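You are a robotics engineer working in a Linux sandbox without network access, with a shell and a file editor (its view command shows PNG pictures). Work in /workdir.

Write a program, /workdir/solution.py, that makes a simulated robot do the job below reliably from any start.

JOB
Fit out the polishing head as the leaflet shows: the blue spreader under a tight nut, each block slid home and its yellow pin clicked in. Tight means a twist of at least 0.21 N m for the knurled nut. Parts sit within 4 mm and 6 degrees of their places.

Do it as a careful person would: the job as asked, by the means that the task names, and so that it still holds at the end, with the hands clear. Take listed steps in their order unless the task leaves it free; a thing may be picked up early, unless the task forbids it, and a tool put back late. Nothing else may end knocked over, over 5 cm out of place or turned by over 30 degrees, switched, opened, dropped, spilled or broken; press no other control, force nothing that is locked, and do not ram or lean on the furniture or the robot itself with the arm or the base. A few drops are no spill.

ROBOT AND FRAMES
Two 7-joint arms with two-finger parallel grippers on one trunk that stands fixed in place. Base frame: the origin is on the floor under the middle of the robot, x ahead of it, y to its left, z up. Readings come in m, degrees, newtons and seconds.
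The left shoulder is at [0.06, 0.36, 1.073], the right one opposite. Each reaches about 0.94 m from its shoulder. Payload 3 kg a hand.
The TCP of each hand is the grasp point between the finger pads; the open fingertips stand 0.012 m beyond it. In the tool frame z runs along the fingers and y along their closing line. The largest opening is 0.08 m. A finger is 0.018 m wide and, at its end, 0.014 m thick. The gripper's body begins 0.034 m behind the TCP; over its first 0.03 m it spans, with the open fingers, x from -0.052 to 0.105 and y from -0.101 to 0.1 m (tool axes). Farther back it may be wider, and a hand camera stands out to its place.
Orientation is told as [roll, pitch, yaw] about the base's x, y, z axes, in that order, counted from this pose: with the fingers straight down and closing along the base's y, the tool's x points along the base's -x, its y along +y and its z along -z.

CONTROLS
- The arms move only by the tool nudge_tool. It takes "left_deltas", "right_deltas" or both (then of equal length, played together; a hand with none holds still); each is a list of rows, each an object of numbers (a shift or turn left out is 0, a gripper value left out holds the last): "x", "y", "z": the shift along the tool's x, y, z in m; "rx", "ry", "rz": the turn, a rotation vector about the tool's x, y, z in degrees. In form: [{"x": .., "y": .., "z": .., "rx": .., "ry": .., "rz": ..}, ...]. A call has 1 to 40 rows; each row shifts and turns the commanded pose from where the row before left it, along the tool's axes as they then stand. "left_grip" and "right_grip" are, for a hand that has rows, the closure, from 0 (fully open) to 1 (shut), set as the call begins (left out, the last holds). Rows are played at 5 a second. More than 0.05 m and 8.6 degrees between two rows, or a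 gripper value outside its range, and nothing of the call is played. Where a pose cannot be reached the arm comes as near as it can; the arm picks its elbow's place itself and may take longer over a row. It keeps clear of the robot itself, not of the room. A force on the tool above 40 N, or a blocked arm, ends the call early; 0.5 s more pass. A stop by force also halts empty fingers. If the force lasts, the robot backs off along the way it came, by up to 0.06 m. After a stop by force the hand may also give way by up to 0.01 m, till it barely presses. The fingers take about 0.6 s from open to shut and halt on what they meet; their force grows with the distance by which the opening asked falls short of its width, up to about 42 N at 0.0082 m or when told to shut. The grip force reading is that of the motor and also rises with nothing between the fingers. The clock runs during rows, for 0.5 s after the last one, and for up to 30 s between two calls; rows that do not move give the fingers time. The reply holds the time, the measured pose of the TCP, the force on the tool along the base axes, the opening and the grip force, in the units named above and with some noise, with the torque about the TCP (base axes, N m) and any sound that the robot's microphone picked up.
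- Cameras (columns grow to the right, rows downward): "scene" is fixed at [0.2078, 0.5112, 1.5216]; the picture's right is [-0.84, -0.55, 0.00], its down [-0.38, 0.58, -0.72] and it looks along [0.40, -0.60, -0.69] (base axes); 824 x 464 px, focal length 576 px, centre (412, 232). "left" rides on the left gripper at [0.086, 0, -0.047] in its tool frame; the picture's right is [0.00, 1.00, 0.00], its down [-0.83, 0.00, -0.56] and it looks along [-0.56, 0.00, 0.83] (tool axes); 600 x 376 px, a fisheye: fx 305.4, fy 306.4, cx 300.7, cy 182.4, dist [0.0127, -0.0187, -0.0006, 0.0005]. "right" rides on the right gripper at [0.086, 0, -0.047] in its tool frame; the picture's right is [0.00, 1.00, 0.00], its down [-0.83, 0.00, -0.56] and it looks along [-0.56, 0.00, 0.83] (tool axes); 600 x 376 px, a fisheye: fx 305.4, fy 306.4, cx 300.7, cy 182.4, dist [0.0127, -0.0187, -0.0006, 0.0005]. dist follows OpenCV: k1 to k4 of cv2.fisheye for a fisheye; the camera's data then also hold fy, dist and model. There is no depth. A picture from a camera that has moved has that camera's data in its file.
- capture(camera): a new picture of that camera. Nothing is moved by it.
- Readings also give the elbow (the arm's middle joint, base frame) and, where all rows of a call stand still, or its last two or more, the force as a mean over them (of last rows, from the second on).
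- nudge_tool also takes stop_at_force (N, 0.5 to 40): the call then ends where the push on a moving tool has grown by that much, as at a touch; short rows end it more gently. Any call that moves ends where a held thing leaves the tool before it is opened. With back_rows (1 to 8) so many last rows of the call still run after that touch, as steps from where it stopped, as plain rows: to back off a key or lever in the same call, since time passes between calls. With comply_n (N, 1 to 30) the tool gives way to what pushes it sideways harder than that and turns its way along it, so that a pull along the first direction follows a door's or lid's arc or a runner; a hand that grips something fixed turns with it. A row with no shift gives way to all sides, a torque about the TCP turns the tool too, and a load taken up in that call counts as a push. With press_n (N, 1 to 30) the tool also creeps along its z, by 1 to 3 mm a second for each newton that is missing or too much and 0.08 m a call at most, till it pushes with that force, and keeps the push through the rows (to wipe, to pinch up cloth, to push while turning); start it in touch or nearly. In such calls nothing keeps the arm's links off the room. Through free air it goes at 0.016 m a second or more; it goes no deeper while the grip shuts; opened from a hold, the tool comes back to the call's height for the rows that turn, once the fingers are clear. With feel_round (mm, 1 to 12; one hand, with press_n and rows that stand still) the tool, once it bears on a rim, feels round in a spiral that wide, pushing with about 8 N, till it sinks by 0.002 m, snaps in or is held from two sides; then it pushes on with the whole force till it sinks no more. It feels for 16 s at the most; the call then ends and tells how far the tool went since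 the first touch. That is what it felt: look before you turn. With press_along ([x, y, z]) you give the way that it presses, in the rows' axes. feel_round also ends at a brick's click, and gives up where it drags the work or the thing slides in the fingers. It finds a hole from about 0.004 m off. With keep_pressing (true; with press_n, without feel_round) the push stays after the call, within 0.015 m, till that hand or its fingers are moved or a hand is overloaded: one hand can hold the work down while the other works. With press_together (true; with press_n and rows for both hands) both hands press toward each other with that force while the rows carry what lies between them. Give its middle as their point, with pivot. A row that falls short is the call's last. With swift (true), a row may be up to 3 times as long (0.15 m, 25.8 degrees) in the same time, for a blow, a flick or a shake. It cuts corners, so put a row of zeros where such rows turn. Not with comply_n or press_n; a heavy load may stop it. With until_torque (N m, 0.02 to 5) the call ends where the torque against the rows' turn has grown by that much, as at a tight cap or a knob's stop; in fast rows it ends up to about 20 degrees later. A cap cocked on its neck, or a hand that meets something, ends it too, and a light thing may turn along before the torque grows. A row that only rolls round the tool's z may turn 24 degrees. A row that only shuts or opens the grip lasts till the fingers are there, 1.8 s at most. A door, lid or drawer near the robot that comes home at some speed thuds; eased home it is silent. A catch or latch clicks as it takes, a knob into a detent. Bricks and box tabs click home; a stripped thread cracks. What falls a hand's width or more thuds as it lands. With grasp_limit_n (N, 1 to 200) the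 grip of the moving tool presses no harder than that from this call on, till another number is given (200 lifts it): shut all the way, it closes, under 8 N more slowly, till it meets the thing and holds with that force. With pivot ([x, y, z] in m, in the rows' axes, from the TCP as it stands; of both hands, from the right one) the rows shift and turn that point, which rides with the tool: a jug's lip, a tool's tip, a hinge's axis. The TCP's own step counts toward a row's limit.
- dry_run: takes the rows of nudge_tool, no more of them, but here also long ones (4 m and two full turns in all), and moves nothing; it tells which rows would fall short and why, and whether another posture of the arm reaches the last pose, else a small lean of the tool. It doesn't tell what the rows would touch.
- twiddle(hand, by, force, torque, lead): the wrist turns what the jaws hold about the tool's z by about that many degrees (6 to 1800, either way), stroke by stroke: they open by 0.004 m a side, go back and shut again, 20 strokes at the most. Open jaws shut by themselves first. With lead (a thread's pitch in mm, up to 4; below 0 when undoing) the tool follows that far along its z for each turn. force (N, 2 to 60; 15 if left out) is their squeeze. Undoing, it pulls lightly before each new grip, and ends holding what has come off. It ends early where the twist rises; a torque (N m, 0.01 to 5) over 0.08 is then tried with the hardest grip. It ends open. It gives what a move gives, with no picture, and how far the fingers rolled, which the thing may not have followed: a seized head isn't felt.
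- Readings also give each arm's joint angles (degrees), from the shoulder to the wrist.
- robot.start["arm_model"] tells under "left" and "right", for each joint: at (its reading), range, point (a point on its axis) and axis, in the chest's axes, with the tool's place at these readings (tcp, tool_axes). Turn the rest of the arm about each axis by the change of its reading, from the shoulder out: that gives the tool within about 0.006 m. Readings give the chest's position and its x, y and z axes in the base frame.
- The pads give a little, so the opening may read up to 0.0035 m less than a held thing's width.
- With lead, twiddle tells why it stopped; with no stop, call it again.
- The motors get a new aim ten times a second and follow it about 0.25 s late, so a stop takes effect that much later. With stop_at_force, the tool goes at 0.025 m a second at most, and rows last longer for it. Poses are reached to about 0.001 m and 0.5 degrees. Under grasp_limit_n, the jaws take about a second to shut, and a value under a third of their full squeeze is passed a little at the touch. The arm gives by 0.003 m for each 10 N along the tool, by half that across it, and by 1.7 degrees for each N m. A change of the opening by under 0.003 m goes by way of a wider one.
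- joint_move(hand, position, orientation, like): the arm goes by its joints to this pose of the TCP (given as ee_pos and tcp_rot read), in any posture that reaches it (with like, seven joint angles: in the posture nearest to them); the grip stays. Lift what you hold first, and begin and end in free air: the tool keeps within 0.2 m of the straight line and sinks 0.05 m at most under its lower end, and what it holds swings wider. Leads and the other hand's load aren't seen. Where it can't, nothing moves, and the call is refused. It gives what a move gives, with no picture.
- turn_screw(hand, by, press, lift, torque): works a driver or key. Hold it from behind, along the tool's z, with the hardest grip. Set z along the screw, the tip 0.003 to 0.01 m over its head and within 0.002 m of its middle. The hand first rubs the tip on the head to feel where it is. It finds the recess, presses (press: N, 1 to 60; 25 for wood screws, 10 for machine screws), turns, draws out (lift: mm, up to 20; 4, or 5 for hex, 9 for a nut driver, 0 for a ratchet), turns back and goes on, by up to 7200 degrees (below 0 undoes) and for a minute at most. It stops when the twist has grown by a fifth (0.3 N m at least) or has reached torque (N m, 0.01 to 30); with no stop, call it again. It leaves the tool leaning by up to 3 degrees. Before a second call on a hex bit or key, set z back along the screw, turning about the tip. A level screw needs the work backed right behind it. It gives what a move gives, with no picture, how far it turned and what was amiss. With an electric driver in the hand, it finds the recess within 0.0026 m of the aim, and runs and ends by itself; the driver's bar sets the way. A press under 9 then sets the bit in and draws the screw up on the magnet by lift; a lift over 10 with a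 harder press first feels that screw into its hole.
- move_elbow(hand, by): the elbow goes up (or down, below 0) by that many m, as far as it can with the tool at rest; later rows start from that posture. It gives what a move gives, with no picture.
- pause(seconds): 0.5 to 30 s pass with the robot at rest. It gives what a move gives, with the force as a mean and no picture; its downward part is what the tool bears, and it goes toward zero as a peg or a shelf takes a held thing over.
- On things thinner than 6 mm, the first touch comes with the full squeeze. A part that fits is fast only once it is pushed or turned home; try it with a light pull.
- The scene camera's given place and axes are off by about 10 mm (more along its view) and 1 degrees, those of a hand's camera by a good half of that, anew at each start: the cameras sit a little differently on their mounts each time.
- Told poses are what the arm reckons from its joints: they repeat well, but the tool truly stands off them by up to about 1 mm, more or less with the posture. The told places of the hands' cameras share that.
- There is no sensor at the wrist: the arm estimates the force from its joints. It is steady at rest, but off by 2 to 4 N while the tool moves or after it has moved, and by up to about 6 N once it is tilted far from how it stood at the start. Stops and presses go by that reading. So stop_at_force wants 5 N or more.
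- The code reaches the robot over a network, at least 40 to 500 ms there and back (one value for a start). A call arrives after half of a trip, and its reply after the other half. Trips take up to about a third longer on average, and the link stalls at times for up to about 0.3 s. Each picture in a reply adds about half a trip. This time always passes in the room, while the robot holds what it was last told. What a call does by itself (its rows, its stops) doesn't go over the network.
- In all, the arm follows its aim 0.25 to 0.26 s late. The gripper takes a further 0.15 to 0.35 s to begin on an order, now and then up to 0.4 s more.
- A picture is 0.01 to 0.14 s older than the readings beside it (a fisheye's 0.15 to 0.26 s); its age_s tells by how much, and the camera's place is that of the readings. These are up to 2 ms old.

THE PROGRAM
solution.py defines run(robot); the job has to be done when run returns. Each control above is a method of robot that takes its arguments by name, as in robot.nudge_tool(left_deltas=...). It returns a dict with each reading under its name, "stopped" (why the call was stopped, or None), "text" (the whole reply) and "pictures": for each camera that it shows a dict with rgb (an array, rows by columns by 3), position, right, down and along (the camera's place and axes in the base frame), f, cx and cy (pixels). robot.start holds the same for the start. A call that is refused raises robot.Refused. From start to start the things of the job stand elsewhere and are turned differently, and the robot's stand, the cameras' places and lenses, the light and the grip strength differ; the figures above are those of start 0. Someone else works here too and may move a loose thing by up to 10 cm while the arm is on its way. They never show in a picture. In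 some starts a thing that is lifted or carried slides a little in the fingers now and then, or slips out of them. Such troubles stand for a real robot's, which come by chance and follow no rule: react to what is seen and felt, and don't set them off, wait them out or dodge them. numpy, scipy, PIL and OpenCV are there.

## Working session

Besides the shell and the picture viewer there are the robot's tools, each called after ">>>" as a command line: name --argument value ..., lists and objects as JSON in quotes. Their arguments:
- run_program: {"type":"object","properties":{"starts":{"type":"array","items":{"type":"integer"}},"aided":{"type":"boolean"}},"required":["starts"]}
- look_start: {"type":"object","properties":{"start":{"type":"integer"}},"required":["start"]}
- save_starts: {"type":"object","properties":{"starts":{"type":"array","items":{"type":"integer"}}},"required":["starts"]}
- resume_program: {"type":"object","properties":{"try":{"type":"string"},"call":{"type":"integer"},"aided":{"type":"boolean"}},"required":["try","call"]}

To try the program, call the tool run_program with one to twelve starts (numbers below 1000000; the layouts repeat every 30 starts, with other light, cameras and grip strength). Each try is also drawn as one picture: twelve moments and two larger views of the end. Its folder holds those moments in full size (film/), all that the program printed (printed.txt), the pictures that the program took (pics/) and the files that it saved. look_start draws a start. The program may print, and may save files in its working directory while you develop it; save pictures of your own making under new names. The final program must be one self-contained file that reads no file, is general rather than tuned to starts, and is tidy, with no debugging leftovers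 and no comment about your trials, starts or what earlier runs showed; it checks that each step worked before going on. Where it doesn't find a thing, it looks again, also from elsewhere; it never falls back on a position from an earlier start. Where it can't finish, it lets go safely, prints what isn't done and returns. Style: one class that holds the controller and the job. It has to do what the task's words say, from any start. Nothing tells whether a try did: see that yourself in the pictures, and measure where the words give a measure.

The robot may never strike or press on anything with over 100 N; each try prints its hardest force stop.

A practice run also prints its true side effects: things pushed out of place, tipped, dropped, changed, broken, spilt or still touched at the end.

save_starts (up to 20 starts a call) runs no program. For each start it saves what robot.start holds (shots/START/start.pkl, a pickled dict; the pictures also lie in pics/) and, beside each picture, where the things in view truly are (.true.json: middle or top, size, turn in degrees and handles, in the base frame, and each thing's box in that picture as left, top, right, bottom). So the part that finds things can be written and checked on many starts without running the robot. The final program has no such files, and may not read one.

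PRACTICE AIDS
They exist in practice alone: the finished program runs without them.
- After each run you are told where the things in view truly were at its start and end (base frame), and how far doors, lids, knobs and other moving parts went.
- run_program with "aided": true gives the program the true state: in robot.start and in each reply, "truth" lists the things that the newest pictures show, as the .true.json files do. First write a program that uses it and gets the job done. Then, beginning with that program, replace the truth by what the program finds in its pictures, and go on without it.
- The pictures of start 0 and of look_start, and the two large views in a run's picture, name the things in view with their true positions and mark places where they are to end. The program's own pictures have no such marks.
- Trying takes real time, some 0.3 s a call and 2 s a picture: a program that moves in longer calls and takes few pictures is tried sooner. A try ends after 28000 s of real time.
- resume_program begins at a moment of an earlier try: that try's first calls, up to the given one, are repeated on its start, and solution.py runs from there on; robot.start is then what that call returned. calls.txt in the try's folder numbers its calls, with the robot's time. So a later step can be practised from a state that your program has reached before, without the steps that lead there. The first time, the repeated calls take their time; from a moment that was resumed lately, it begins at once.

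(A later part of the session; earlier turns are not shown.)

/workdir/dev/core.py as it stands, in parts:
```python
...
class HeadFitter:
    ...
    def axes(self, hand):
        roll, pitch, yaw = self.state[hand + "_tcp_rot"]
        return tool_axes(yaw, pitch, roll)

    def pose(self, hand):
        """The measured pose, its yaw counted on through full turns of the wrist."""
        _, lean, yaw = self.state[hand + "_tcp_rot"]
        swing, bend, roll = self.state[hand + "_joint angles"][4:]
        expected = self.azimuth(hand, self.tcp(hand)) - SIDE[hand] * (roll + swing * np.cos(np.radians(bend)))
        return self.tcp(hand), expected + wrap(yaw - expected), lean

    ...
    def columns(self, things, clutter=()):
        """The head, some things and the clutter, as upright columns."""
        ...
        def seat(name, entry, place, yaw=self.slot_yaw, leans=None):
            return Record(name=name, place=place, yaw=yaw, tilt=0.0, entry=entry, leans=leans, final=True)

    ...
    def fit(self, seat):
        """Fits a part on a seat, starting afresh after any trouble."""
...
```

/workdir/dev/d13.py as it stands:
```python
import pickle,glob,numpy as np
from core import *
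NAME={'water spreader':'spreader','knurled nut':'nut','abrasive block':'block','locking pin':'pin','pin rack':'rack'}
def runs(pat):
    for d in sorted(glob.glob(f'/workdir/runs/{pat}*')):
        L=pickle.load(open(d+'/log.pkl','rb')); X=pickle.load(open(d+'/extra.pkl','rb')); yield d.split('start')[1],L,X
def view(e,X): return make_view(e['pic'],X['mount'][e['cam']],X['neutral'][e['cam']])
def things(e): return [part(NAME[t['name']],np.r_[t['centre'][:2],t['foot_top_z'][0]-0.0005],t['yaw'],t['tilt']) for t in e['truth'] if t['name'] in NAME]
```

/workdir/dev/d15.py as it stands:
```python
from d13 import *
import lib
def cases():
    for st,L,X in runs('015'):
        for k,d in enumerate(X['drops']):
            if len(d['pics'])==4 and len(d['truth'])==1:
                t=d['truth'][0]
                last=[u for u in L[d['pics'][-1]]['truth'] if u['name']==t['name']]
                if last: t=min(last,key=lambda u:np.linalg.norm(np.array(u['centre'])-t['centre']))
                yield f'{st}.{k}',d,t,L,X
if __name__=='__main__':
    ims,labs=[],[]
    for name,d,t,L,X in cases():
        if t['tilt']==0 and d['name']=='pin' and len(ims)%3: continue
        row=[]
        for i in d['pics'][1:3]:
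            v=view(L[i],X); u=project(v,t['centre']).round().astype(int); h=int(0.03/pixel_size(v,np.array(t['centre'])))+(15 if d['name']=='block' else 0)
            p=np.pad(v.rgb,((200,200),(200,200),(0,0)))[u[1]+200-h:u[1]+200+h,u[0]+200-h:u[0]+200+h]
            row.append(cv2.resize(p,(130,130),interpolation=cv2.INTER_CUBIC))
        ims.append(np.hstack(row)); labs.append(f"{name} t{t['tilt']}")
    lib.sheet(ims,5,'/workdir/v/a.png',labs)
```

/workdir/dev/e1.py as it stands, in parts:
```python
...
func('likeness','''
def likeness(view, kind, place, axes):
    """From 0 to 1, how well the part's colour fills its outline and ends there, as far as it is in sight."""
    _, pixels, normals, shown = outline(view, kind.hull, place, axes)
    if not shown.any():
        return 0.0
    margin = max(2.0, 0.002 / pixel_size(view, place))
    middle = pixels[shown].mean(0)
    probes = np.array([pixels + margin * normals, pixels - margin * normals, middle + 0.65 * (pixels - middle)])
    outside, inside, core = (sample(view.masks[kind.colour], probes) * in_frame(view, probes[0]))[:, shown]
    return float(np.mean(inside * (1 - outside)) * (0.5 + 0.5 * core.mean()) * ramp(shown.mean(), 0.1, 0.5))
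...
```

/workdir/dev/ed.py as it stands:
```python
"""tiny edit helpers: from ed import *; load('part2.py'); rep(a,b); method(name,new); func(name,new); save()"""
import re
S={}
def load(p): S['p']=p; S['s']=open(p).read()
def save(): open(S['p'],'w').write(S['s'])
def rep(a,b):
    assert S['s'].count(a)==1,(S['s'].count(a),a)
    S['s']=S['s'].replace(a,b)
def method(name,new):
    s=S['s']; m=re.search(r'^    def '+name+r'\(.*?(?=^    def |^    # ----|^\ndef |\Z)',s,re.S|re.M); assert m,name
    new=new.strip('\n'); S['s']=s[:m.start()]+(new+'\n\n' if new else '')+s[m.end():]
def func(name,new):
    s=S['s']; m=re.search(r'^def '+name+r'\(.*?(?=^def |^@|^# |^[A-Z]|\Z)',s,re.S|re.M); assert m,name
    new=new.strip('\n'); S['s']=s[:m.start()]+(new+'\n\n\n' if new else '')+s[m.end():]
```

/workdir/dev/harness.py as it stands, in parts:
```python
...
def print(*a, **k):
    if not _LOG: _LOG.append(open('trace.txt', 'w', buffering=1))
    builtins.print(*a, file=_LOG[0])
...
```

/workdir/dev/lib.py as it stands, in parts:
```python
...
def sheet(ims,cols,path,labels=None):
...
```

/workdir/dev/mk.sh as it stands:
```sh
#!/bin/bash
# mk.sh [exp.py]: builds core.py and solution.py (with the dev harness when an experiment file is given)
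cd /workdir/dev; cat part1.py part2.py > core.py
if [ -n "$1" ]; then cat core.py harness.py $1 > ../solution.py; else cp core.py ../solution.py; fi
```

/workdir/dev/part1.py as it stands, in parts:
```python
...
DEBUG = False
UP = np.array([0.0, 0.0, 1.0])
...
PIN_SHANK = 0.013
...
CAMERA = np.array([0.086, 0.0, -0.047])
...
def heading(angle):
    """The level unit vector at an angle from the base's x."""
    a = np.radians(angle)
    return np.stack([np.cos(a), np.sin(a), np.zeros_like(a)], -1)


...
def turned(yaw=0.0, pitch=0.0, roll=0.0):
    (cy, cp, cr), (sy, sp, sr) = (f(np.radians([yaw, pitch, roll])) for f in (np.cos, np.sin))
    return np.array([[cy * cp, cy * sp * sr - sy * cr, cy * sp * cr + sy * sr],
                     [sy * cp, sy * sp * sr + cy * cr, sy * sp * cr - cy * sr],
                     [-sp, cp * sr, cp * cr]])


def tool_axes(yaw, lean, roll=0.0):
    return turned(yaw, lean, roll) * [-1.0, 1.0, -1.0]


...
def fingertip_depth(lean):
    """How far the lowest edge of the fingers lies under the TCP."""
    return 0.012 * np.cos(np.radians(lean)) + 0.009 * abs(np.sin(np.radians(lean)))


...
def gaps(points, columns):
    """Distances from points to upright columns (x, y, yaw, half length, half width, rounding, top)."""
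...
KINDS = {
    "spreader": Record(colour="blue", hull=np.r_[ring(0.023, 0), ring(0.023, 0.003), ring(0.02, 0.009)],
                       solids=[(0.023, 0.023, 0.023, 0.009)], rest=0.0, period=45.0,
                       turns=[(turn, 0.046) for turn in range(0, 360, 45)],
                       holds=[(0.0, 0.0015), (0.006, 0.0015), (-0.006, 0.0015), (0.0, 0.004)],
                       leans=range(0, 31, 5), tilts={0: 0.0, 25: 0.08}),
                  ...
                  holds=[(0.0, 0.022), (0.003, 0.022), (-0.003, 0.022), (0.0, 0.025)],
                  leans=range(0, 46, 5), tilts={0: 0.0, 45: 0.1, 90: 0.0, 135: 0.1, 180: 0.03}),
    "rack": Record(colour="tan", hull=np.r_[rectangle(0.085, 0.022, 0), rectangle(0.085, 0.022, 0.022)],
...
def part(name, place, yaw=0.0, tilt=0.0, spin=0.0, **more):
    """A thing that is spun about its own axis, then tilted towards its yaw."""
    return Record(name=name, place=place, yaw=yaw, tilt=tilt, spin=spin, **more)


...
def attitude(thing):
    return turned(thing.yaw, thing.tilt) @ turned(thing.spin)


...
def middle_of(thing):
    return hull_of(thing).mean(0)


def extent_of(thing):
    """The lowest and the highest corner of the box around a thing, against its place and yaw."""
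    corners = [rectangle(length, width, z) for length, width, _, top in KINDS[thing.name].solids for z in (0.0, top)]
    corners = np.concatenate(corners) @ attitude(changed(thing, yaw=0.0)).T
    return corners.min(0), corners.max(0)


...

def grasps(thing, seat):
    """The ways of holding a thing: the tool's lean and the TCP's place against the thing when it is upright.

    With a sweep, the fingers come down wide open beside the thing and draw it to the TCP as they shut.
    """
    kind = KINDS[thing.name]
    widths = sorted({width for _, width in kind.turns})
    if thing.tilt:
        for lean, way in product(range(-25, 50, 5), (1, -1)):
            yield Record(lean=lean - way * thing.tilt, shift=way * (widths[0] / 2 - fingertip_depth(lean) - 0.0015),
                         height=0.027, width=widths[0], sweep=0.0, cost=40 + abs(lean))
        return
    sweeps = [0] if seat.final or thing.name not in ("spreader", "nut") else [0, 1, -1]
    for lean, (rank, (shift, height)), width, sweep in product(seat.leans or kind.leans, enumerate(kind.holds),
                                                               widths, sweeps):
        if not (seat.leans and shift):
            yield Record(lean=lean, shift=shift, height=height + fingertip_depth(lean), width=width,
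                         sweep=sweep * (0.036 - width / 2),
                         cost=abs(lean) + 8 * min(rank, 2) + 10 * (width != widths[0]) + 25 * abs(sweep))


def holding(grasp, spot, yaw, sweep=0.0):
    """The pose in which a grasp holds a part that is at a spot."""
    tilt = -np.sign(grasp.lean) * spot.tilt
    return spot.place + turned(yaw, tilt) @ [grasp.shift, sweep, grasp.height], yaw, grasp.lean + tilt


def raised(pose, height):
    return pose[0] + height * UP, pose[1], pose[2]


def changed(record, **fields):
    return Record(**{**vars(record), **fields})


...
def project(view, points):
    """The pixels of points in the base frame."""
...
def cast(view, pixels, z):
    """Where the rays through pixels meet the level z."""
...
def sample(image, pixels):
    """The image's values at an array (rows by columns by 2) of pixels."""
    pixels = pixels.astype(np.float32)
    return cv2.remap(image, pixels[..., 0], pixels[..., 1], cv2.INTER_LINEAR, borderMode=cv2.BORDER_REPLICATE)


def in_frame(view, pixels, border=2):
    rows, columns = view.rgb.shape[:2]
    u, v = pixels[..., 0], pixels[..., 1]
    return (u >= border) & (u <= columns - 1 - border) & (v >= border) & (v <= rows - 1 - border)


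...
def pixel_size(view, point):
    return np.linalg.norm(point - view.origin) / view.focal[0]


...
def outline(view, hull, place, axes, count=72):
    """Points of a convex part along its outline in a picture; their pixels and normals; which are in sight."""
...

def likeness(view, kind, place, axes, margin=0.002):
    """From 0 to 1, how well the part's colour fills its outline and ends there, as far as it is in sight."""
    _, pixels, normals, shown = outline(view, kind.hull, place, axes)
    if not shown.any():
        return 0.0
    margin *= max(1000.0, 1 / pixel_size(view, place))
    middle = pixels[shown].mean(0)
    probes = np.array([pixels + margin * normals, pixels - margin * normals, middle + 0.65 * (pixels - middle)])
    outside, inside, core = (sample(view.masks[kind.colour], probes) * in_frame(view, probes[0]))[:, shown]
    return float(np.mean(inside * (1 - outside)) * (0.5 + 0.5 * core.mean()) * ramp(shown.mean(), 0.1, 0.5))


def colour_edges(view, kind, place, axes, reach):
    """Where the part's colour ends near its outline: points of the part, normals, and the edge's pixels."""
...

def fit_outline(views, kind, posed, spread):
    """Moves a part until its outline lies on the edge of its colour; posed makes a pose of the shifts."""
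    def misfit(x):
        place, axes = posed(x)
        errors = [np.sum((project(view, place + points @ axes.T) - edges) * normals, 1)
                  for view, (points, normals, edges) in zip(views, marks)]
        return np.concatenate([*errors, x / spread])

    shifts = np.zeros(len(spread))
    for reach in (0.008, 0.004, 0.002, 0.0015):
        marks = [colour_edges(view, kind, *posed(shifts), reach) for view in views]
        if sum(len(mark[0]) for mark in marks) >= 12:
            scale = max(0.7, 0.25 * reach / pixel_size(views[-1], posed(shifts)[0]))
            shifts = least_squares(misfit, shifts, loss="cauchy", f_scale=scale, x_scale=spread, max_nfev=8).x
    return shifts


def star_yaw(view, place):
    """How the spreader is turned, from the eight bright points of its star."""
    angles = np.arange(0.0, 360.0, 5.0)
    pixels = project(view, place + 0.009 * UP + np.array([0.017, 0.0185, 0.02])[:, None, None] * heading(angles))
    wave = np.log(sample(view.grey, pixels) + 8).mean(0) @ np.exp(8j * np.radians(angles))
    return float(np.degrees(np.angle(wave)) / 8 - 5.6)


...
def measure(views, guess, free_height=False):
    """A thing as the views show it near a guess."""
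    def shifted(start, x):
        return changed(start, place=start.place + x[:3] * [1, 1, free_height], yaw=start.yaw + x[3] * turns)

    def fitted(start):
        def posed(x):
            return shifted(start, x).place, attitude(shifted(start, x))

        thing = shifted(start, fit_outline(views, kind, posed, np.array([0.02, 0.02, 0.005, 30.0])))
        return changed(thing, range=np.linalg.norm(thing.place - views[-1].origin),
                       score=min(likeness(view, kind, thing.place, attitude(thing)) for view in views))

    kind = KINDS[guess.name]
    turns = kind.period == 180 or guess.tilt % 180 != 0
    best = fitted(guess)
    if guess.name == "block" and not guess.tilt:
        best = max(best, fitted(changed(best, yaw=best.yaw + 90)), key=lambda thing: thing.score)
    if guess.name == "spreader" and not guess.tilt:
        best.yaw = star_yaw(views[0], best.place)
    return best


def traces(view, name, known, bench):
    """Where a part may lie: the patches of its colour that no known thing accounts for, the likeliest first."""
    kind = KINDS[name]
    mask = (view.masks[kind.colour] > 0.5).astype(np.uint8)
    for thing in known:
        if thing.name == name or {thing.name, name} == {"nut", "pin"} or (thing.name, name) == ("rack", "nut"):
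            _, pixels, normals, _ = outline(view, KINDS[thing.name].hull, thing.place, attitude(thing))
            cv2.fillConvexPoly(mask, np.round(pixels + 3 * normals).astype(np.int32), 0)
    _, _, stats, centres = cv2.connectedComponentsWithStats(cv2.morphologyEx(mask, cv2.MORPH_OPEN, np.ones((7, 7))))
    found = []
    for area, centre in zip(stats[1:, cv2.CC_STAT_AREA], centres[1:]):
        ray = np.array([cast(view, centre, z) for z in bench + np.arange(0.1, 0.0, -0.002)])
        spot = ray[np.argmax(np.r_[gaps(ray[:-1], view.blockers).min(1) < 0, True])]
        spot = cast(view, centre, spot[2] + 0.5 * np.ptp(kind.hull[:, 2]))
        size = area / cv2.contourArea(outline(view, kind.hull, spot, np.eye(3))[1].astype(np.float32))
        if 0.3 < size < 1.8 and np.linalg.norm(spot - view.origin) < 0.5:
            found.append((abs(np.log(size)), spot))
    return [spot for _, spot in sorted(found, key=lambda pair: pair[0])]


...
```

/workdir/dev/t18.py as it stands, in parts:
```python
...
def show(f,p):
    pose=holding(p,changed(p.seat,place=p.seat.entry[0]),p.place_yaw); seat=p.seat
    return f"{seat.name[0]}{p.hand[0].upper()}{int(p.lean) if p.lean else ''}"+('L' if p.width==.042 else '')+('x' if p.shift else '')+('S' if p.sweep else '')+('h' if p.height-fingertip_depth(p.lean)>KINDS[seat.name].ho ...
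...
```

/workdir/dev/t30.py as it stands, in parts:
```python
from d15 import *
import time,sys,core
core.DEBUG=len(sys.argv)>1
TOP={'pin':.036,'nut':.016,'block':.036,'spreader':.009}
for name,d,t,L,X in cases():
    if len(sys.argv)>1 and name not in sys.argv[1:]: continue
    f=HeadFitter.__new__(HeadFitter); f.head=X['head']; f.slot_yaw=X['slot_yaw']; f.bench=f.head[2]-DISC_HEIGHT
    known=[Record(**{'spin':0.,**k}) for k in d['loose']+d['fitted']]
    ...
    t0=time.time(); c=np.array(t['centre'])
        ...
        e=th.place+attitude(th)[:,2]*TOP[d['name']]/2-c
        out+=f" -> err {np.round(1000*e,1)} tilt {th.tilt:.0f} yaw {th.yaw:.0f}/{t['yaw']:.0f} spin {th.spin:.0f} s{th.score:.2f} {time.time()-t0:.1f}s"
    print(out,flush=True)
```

```bash
cd /workdir/dev; python - <<'EOF'
from ed import *
load('part1.py')
func('grasps','''
def grasps(thing, seat):
    """The ways of holding a thing: the tool's lean and the TCP's place against the thing when it is upright.

    With a sweep, the fingers come down wide open beside the thing and draw it to the TCP as they shut.
    A tilted thing is held across its axis, with the tool turned its way or the other way.
    """
    kind = KINDS[thing.name]
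    widths = sorted({width for _, width in kind.turns})
    if thing.tilt:
        for lean, way, above in product(range(-25, 51, 5), (1, -1), (0.0, 0.004, 0.008)):
            shift, _, height = above * UP @ turned(pitch=way * thing.tilt) + 0.8 * kind.solids[-1][3] * UP
            yield Record(lean=lean - way * thing.tilt, way=way, shift=shift, height=height,
                         width=widths[bool(thing.spin)], sweep=0.0, cost=0.3 * abs(lean) + 1000 * above)
        return
    sweeps = [0] if seat.final or thing.name not in ("spreader", "nut") else [0, 1, -1]
    for lean, (rank, (shift, height)), width, sweep in product(seat.leans or kind.leans, enumerate(kind.holds),
                                                               widths, sweeps):
        if not (seat.leans and shift):
            yield Record(lean=lean, way=1, shift=shift, height=height + fingertip_depth(lean), width=width,
                         sweep=sweep * (0.036 - width / 2),
                         cost=abs(lean) + 8 * min(rank, 2) + 10 * (width != widths[0]) + 25 * abs(sweep))
''')
rep("    tilt = -np.sign(grasp.lean) * spot.tilt\n","    tilt = grasp.way * spot.tilt\n")
rep('''def raised(pose, height):''','''def eye_of(pose):
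    return pose[0] + tool_axes(*pose[1:]) @ CAMERA


def raised(pose, height):''')
rep('''    _, _, stats, centres = cv2.connectedComponentsWithStats(cv2.morphologyEx(mask, cv2.MORPH_OPEN, np.ones((7, 7))))
    found = []''','''    mask = cv2.morphologyEx(cv2.morphologyEx(mask, cv2.MORPH_CLOSE, np.ones((5, 5))), cv2.MORPH_OPEN, np.ones((5, 5)))
    _, _, stats, centres = cv2.connectedComponentsWithStats(mask)
    found = []''')
func('locate','''
def resting_height(thing, columns, bench):
    """Of the heights at which something near would bear a thing, the one nearest to its own."""
    low, _ = extent_of(thing)
    tops = columns[gaps(middle_of(thing)[None] * [1, 1, 0], columns)[0] < -low[1], 6]
    heights = np.r_[bench, tops] - low[2]
    if thing.name == "pin" and not thing.tilt:
        heights = np.r_[heights, tops - PIN_SHANK]
    return heights[np.argmin(np.abs(heights - thing.place[2] - 0.001))]


def locate(views, name, spot, bench):
    """A part that lies anyhow on the first view's line of sight through a spot, as all views show it."""
    def colour(point):
        probes = point + 0.6 * (kind.hull - kind.hull.mean(0))
        return sum(sample(view.masks[kind.colour], project(view, probes[None])).mean() for view in views)

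    def centred(yaw, tilt, spin):
        return part(name, middle - middle_of(part(name, np.zeros(3), yaw, tilt, spin)), yaw, tilt, spin)

    def rating(thing, margin=0.002):
        return np.mean(sorted(likeness(view, kind, thing.place, attitude(thing), margin) for view in views)[-3:])

    def drop(thing):
        return thing.place[2] - resting_height(thing, views[0].blockers, bench)

    kind = KINDS[name]
    line = np.array([cast(views[0], project(views[0], spot), z) for z in spot[2] + np.arange(-0.05, 0.05, 0.002)])
    weights = np.array([colour(point) for point in line])
    middle = np.average(line, axis=0, weights=np.maximum(weights - 0.9 * weights.max(), 0) + 1e-9)
    fits = []
    for tilt in kind.tilts:
        for spin in (0.0, 90.0) if name == "block" and tilt else (0.0,):
            first = max((centred(yaw, tilt, spin) for yaw in range(0, 360, 15)), key=rating)
            for start in (first, centred(first.yaw + 180, tilt, spin))[:2 if tilt % 180 else 1]:
                fits.append(measure(views, start, free_height=True))
    if DEBUG: print([(t.tilt, round(t.yaw), round(rating(t, 0.001), 2), round(drop(t), 4)) for t in fits])
    best = max(fits, key=lambda fit: rating(fit, 0.001) - kind.tilts[fit.tilt] - 20 * max(abs(drop(fit)) - 0.003, 0))
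    if abs(drop(best)) < 0.005:
        best = measure(views, changed(best, place=best.place - drop(best) * UP))
    return changed(best, score=rating(best))
''')
func('star_yaw','''
def star(view, place):
    """How the spreader is turned, from the eight bright points of its star, and how clearly they show."""
    angles = np.arange(0.0, 360.0, 5.0)
    pixels = project(view, place + 0.009 * UP + np.array([0.017, 0.0185, 0.02])[:, None, None] * heading(angles))
    wave = np.mean(np.log(sample(view.grey, pixels) + 8).mean(0) * np.exp(8j * np.radians(angles)))
    return float(np.degrees(np.angle(wave)) / 8 - 5.6), abs(wave)
''')
rep("best.yaw = star_yaw(views[0], best.place)","best.yaw, best.star = star(views[-1], best.place)")
save()
EOF
./mk.sh exp2.py; sed -i 's/{time.time()-t0:.1f}s"/{getattr(th,"star","")}"/' t30.py; python t30.py | cut -c1-200 | sed 's/traces \[[^]]*\]//' | awk '{printf "%s%s", $0, (NR%2? " | ":"\n")}' | sed 's/  */ /g; s/ spin 0//g; s/-> err//g'; python - <<'EOF'
import sys; sys.path.insert(0,'/workdir/dev')
from d13 import *
out=[]
for st,L,X in runs('014'):
    for e in L[:40]:
        for t in things(e):
            if t.name=='spreader' and t.place[2]<0.73:
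                v=view(e,X); r=np.linalg.norm(t.place-v.origin)
                if r<0.3 and in_frame(v,project(v,t.place),30): 
                    m=measure([v],t)
                    if m.score>0.7: out.append((round(float(m.star),3),round(float(r),2)))
print(sorted(out)[:12],len(out))
EOF
```

```text
62.0 spreader t 0  [-0.2 1. 0.3] tilt 0 yaw 8/8 s0.84 0.09527173208297603 | 62.1 nut t 90  [-0.6 1.6 -0.2] tilt 90 yaw 298/26 s0.96 
62.2 block t 0  [-1.1 0.3 -0.5] tilt 0 yaw 148/148 s0.91 | 62.3 block t180 
62.4 pin t100  [-0.4 -0.4 -3.2] tilt 90 yaw 416/-6 s0.82 | 62.5 pin t 0  [ 0.9 1. -0.2] tilt 0 yaw 0/35 s0.83 
62.6 pin t 90  [ 1.6 1.9 -0.2] tilt 90 yaw 26/118 s0.95 | 62.7 pin t 98 
63.0 pin t 0  [ 0.8 0.8 -0.2] tilt 0 yaw 0/-86 s1.00 | 63.1 pin t 0  [ 1. 1. -0.2] tilt 0 yaw 0/-44 s0.99 
63.2 pin t 90  [ 5. 10. 4.7] tilt 180 yaw 0/157 s0.92 | 63.3 pin t 0  [ 0.6 0.5 -0.2] tilt 0 yaw 0/-67 s1.00 
66.0 pin t147  [ -5.8 6.6 -12. ] tilt 135 yaw 357/33 s0.88 | 66.1 pin t 0  [ 0.2 1. 15.1] tilt 180 yaw 0/-28 s1.00 
66.2 pin t 0  [-0. 1. -0.5] tilt 0 yaw 0/-154 s0.99 | 66.3 pin t 0  [-1. 1.7 -0.5] tilt 0 yaw 0/-67 s0.99 
67.0 pin t 0  [ 0.4 -0. -1.3] tilt 0 yaw 0/133 s1.00 | 67.1 pin t 0  [ 0.3 -0.3 -0.3] tilt 0 yaw 0/-57 s1.00 
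67.2 pin t180 | 70.0 spreader t150  [-2.2 -2.1 5.6] tilt 25 yaw 244/-27 s0.82 
70.1 block t112  [-2.6 0.4 -2.6] tilt 103 yaw 156/66 spin 90 s0.75 | 70.2 block t 0  [-1. 0.1 -0.2] tilt 0 yaw 125/125 s0.99 
70.3 pin t 0  [-0.3 -0. -0.2] tilt 0 yaw 0/-109 s0.99 | 70.4 pin t 90  [-0.8 1. -0.2] tilt 90 yaw 377/-71 s0.93 
70.5 pin t 0  [-0.6 0.3 -0.2] tilt 0 yaw 0/-126 s1.00 | 70.6 pin t 90  [-0.7 1.1 -0.2] tilt 90 yaw 364/-86 s0.94 
71.0 spreader t 0  [ 0.3 1.6 -0.1] tilt 0 yaw 11/-34 s0.84 0.10500219668456527 | 71.1 nut t 0  [ 0.3 1. -0.6] tilt 0 yaw 0/114 s0.99 
71.2 block t 0 | 71.3 block t 0  [32.8 28.8 -9.6] tilt 0 yaw 36/100 s0.39 
71.4 pin t 90  [ 1. 0.9 -0.6] tilt 90 yaw 422/-32 s0.93 | 71.5 pin t 0  [-0.6 1.2 -0.6] tilt 0 yaw 0/-16 s0.76 
71.6 pin t 0  [ 0.2 1.7 -0.6] tilt 0 yaw 0/-77 s0.78 | 71.7 pin t 90  [ 0.2 0.7 -0.6] tilt 90 yaw 234/-34 s0.96 
74.0 spreader t180  [ 0.1 -0.7 6.7] tilt 0 yaw -17/91 s0.92 0.0010600172191675096 | 74.1 nut t180  [ 0.5 -1.2 -0.1] tilt 0 yaw 0/-6 s0.97 
74.2 block t 0  [ 0.1 -1.7 -0.5] tilt 0 yaw 4/4 s0.99 | 74.3 block t 15  [ 0.2 1.3 -5.1] tilt 0 yaw 35/31 s0.67 
74.4 pin t 0  [ 0.5 -0.1 -0.1] tilt 0 yaw 0/-153 s0.95 | 74.5 pin t 0  [-0.7 -0.8 -0.1] tilt 0 yaw 0/-54 s0.91 
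74.6 pin t 0  [ 0.5 -1.2 -0.1] tilt 0 yaw 0/-122 s0.99 | 74.7 pin t 90  [ 0. -1.3 -0.1] tilt 90 yaw 487/-143 s0.91 
78.0 pin t 90  [ 2.1 2.1 -1.1] tilt 90 yaw 470/21 s0.55 | 78.1 pin t 90  [ 1. 0.1 -1.1] tilt 90 yaw 429/154 s0.83 
78.2 pin t 0  [-0.7 0.6 -1.1] tilt 0 yaw 0/-137 s0.98 | 78.3 pin t 90  [ 0.2 1.1 -1.1] tilt 90 yaw 344/77 s0.95 
[(0.047, 0.11), (0.055, 0.1), (0.058, 0.1), (0.059, 0.11), (0.061, 0.1), (0.064, 0.1), (0.066, 0.1), (0.07, 0.1), (0.071, 0.1), (0.079, 0.1), (0.084, 0.14), (0.089, 0.14)] 56
```

```bash
cd /workdir/dev; python t30.py 63.2 66.1 71.5 71.6 62.5 67.2 | sed 's/np.float64//g'; cat > t31.py <<'EOF'
from d15 import *
import sys
ims,labs=[],[]
for name,d,t,L,X in cases():
    if name in sys.argv[1:]:
        for i in d['pics']:
            v=view(L[i],X); u=project(v,t['centre']).round().astype(int); h=50
            m=np.dstack([v.masks[KINDS[d['name']].colour]*255]*3).astype(np.uint8)
            ims.append(np.hstack([cv2.resize(np.pad(a,((300,300),(300,300),(0,0)))[u[1]+300-h:u[1]+300+h,u[0]+300-h:u[0]+300+h],(160,160)) for a in (v.rgb,m)])); labs.append(name)
lib.sheet(ims,4,'/workdir/v/a.png',labs)
EOF
python t31.py 63.2 66.1 71.5 62.5 67.2
```

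```text
[(0, 0, (0.56), (-0.0024)), (45, 214, (0.38), (-0.0)), (45, 372, (0.26), (0.0022)), (90, 324, (0.3), (0.0206)), (90, 490, (0.31), (0.0183)), (135, 31, (0.53), (0.0021)), (135, 174, (0.33), (0.0147)), (180, 0, (0.57), (0.0153))]
62.5 pin      t  0 traces [0.121 0.009 0.274 0.105 0.299 0.204 0.247] -> err [ 0.9  1.  -0.2] tilt 0 yaw 0/35 spin 0 s0.83 
[(0, 0, (0.49), (-0.0099)), (45, 85, (0.59), (-0.0174)), (45, 243, (0.54), (-0.0133)), (90, 258, (0.51), (-0.0004)), (90, 430, (0.64), (-0.0014)), (135, 51, (0.67), (-0.0054)), (135, 254, (0.52), (-0.0073)), (180, 0, (0.72), (-0.0051))]
63.2 pin      t 90 traces [0.084 0.009] -> err [ 5.  10.   4.7] tilt 180 yaw 0/157 spin 0 s0.92 
[(0, 0, (0.76), (-0.0014)), (45, 135, (0.52), (-0.002)), (45, 275, (0.4), (0.0013)), (90, 301, (0.37), (0.0024)), (90, 475, (0.33), (0.0179)), (135, 313, (0.5), (0.0102)), (135, 455, (0.41), (0.0037)), (180, 0, (0.87), (0.0067))]
66.1 pin      t  0 traces [0.008 0.135 0.265 0.297] -> err [ 0.2  1.  15.1] tilt 180 yaw 0/-28 spin 0 s1.00 
67.2 pin      t180 traces [0.126 0.202]
[(0, 0, (0.56), (-0.0041)), (45, 132, (0.44), (-0.0039)), (45, 309, (0.25), (0.0067)), (90, 314, (0.27), (0.0201)), (90, 477, (0.29), (0.0218)), (135, 1, (0.39), (0.0042)), (135, 142, (0.33), (0.0147)), (180, 0, (0.59), (0.0145))]
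71.5 pin      t  0 traces [0.121 0.009 0.06 ] -> err [-0.6  1.2 -0.6] tilt 0 yaw 0/-16 spin 0 s0.76 
[(0, 0, (0.52), (-0.0024)), (45, 149, (0.44), (-0.0008)), (45, 313, (0.3), (0.0055)), (90, 324, (0.3), (0.0203)), (90, 491, (0.3), (0.0213)), (135, 325, (0.48), (0.0092)), (135, 479, (0.38), (0.0069)), (180, 0, (0.57), (0.0154))]
71.6 pin      t  0 traces [0.059 0.105 0.009 0.089] -> err [ 0.2  1.7 -0.6] tilt 0 yaw 0/-77 spin 0 s0.78 
```

View /workdir/v/a.png

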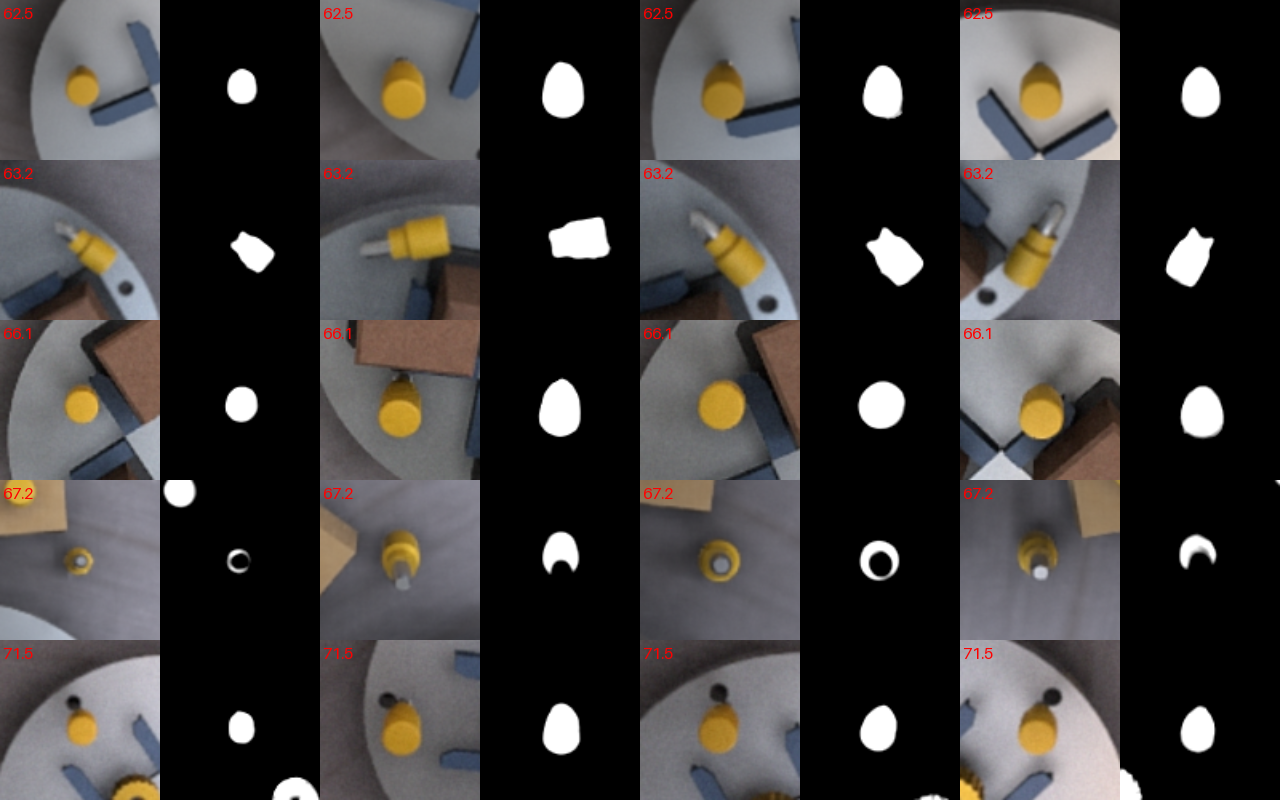

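```bash
cd /workdir/dev; python - <<'EOF'
from ed import *
load('part1.py')
rep('''def likeness(view, kind, place, axes, margin=0.002):''','''def likeness(view, kind, place, axes):''')
rep('''    margin *= max(1000.0, 1 / pixel_size(view, place))''','''    margin = max(2.0, 0.002 / pixel_size(view, place))''')
rep('''    mask = cv2.morphologyEx(cv2.morphologyEx(mask, cv2.MORPH_CLOSE, np.ones((5, 5))), cv2.MORPH_OPEN, np.ones((5, 5)))
    _, _, stats, centres = cv2.connectedComponentsWithStats(mask)
''','''    for patch in cv2.findContours(mask, cv2.RETR_EXTERNAL, cv2.CHAIN_APPROX_SIMPLE)[0]:
        cv2.fillPoly(mask, [cv2.convexHull(patch) if name == "pin" else patch], 1)
    _, _, stats, centres = cv2.connectedComponentsWithStats(cv2.morphologyEx(mask, cv2.MORPH_OPEN, np.ones((7, 7))))
''')
rep('''    def rating(thing, margin=0.002):
        return np.mean(sorted(likeness(view, kind, thing.place, attitude(thing), margin) for view in views)[-3:])
''','''    def rating(thing, scale=likeness):
        return np.mean(sorted(scale(view, kind, thing.place, attitude(thing)) for view in views)[-3:])
''')
rep("round(rating(t, 0.001), 2)","round(rating(t, agreement), 2)")
rep("key=lambda fit: rating(fit, 0.001) - kind.tilts[fit.tilt] - 20 * max(abs(drop(fit)) - 0.003, 0))","key=lambda fit: rating(fit, agreement) - kind.tilts[fit.tilt] - 20 * max(abs(drop(fit)) - 0.003, 0))")
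rep('''def fit_outline(views''','''def agreement(view, kind, place, axes):
    """From 0 to 1, how closely the edge of the part's colour runs parallel to its outline."""
    points, normals, edges = colour_edges(view, kind, place, axes, 0.003)
    if len(points) < 12:
        return 0.0
    errors = np.sum((project(view, place + points @ axes.T) - edges) * normals, 1) * pixel_size(view, place)
    close = np.exp(-((errors - np.clip(np.median(errors), -0.001, 0.001)) / 0.001) ** 2)
    return float(close.sum() / max(outline(view, kind.hull, place, axes)[3].sum(), 36))


def fit_outline(views''')
rep("tilts={0: 0.0, 45: 0.1, 90: 0.0, 135: 0.1, 180: 0.03}","tilts={0: 0.0, 45: 0.1, 90: 0.0, 135: 0.1, 180: 0.12}")
save()
EOF
./mk.sh exp2.py; python t30.py 63.2 66.1 71.5 71.6 62.5 67.2 66.0 62.4| sed 's/np.float64//g'; python t30.py | cut -c1-200 | sed 's/traces \[[^]]*\]//' | sed 's/  */ /g; s/ spin 0//g; s/-> err//g; s/ yaw [^ ]*//' | awk '{printf "%s%s", $0, (NR%3? " | ":"\n")}' 
```

```text
[(0, 0, (0.44), (-0.0091)), (45, 213, (0.53), (-0.0108)), (45, 425, (0.5), (-0.0148)), (90, 229, (0.59), (0.0003)), (90, 417, (0.66), (0.0005)), (135, 32, (0.59), (-0.0025)), (135, 247, (0.53), (-0.0059)), (180, 0, (0.34), (0.0011))]
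62.4 pin      t100 traces [0.008 0.067] -> err [-0.4 -0.4 -3.2] tilt 90 yaw 416/-6 spin 0 s0.82 
[(0, 0, (0.83), (-0.0024)), (45, 214, (0.46), (-0.0)), (45, 374, (0.36), (0.0019)), (90, 324, (0.35), (0.0206)), (90, 490, (0.34), (0.0183)), (135, 31, (0.52), (0.0021)), (135, 176, (0.41), (0.0146)), (180, 0, (0.62), (0.0153))]
62.5 pin      t  0 traces [0.121 0.009 0.274 0.105 0.301] -> err [ 0.9  1.  -0.2] tilt 0 yaw 0/35 spin 0 s0.83 
[(0, 0, (0.45), (-0.0099)), (45, 85, (0.58), (-0.0174)), (45, 243, (0.51), (-0.0133)), (90, 70, (0.66), (-0.0014)), (90, 258, (0.52), (-0.0004)), (135, 51, (0.65), (-0.0054)), (135, 270, (0.54), (-0.0075)), (180, 0, (0.67), (-0.0051))]
63.2 pin      t 90 traces [0.084 0.008] -> err [ 1.7 -0.5 -0.2] tilt 90 yaw 71/157 spin 0 s0.78 
[(0, 0, (0.39), (-0.0085)), (45, 315, (0.48), (-0.0112)), (45, 525, (0.64), (-0.0191)), (90, 330, (0.5), (0.0008)), (90, 500, (0.44), (0.0006)), (135, 357, (0.76), (-0.0108)), (135, 501, (0.5), (-0.003)), (180, 0, (0.51), (-0.0024))]
66.0 pin      t147 traces [0.01 0.25] -> err [ -5.8   6.6 -12. ] tilt 135 yaw 357/33 spin 0 s0.89 
[(0, 0, (0.86), (-0.0014)), (45, 135, (0.54), (-0.002)), (45, 275, (0.44), (0.0013)), (90, 301, (0.37), (0.0024)), (90, 474, (0.34), (0.0179)), (135, 313, (0.51), (0.0102)), (135, 455, (0.43), (0.0037)), (180, 0, (0.88), (0.0067))]
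66.1 pin      t  0 traces [0.008 0.135 0.265 0.297] -> err [-0.7  1.2 -0.5] tilt 0 yaw 0/-28 spin 0 s0.99 
[(0, 0, (0.54), (-0.0135)), (45, 101, (0.34), (-0.0115)), (45, 325, (0.34), (-0.0133)), (90, 323, (0.34), (-0.001)), (90, 478, (0.33), (0.0028)), (135, 328, (0.45), (-0.013)), (135, 465, (0.41), (-0.0087)), (180, 0, (0.61), (0.0057))]
67.2 pin      t180 traces [0.126 0.202 0.005] -> err [0.3 0.2 5.4] tilt 180 yaw 0/-94 spin 0 s0.62 
[(0, 0, (0.69), (-0.0041)), (45, 132, (0.47), (-0.0042)), (45, 315, (0.29), (0.0071)), (90, 314, (0.32), (0.0201)), (90, 477, (0.34), (0.0218)), (135, 309, (0.43), (0.0086)), (135, 459, (0.42), (0.0072)), (180, 0, (0.65), (0.0145))]
71.5 pin      t  0 traces [0.121 0.009 0.06 ] -> err [-0.6  1.2 -0.6] tilt 0 yaw 0/-16 spin 0 s0.76 
[(0, 0, (0.74), (-0.0024)), (45, 149, (0.47), (-0.0012)), (45, 313, (0.35), (0.0054)), (90, 324, (0.37), (0.0203)), (90, 490, (0.34), (0.0212)), (135, 325, (0.48), (0.0092)), (135, 479, (0.42), (0.0069)), (180, 0, (0.62), (0.0154))]
71.6 pin      t  0 traces [0.06  0.105 0.009 0.089] -> err [ 0.2  1.7 -0.6] tilt 0 yaw 0/-77 spin 0 s0.78 
62.0 spreader t 0  [-0.2 1. 0.3] tilt 0 s0.84 0.09525601689936508 | 62.1 nut t 90  [-0.6 1.6 -0.2] tilt 90 s0.96  | 62.2 block t 0  [-1.1 0.3 -0.5] tilt 0 s0.91 
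62.3 block t180  | 62.4 pin t100  [-0.4 -0.4 -3.2] tilt 90 s0.82  | 62.5 pin t 0  [ 0.9 1. -0.2] tilt 0 s0.83 
62.6 pin t 90  [ 1.6 1.9 -0.2] tilt 90 s0.95  | 62.7 pin t 98  | 63.0 pin t 0  [ 0.8 0.8 -0.2] tilt 0 s1.00 
63.1 pin t 0  [ 1. 1. -0.2] tilt 0 s0.99  | 63.2 pin t 90  [ 1.7 -0.5 -0.2] tilt 90 s0.78  | 63.3 pin t 0  [ 0.6 0.5 -0.2] tilt 0 s1.00 
66.0 pin t147  [ -5.8 6.6 -12. ] tilt 135 s0.89  | 66.1 pin t 0  [-0.7 1.2 -0.5] tilt 0 s0.99  | 66.2 pin t 0  [-0. 1. -0.5] tilt 0 s0.99 
66.3 pin t 0  [-1. 1.7 -0.5] tilt 0 s0.99  | 67.0 pin t 0  [ 0.4 -0. -1.3] tilt 0 s1.00  | 67.1 pin t 0  [ 0.3 -0.3 -0.3] tilt 0 s1.00 
67.2 pin t180  [0.3 0.2 5.4] tilt 180 s0.62  | 70.0 spreader t150  [-2.2 -2.1 5.6] tilt 25 s0.81  | 70.1 block t112  [-2.6 0.4 -2.6] tilt 103 spin 90 s0.75 
70.2 block t 0  [-1. 0.1 -0.2] tilt 0 s0.99  | 70.3 pin t 0  [-0.3 -0. -0.2] tilt 0 s0.99  | 70.4 pin t 90  [-0.8 1. -0.2] tilt 90 s0.93 
70.5 pin t 0  [-0.6 0.3 -0.2] tilt 0 s1.00  | 70.6 pin t 90  [-0.7 1.1 -0.2] tilt 90 s0.94  | 71.0 spreader t 0  [ 0.3 1.6 -0.1] tilt 0 s0.84 0.10500042205615273
71.1 nut t 0  [ 0.3 1. -0.6] tilt 0 s0.99  | 71.2 block t 0  | 71.3 block t 0  [20.2 20.6 -9.6] tilt 0 s0.28 
71.4 pin t 90  [ 1. 0.9 -0.6] tilt 90 s0.93  | 71.5 pin t 0  [-0.6 1.2 -0.6] tilt 0 s0.76  | 71.6 pin t 0  [ 0.2 1.7 -0.6] tilt 0 s0.78 
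71.7 pin t 90  [ 0.2 0.7 -0.6] tilt 90 s0.96  | 74.0 spreader t180  [ 0.1 -0.7 6.7] tilt 0 s0.92 0.0010440383552717195 | 74.1 nut t180  [ 0.5 -1.2 -0.1] tilt 0 s0.97 
74.2 block t 0  [ 0.1 -1.7 -0.5] tilt 0 s0.99  | 74.3 block t 15  [ 0.3 1.3 -5.1] tilt 0 s0.67  | 74.4 pin t 0  [ 0.5 -0.1 -0.1] tilt 0 s0.95 
74.5 pin t 0  [-0.7 -0.8 -0.1] tilt 0 s0.91  | 74.6 pin t 0  [ 0.5 -1.2 -0.1] tilt 0 s0.99  | 74.7 pin t 90  [ 0. -1.3 -0.1] tilt 90 s0.91 
78.0 pin t 90  [ 2.7 1.9 -1.1] tilt 90 s0.54  | 78.1 pin t 90  [ 1. 0.1 -1.1] tilt 90 s0.83  | 78.2 pin t 0  [-0.7 0.6 -1.1] tilt 0 s0.98 
78.3 pin t 90  [ 0.2 1.1 -1.1] tilt 90 s0.95  | 
```

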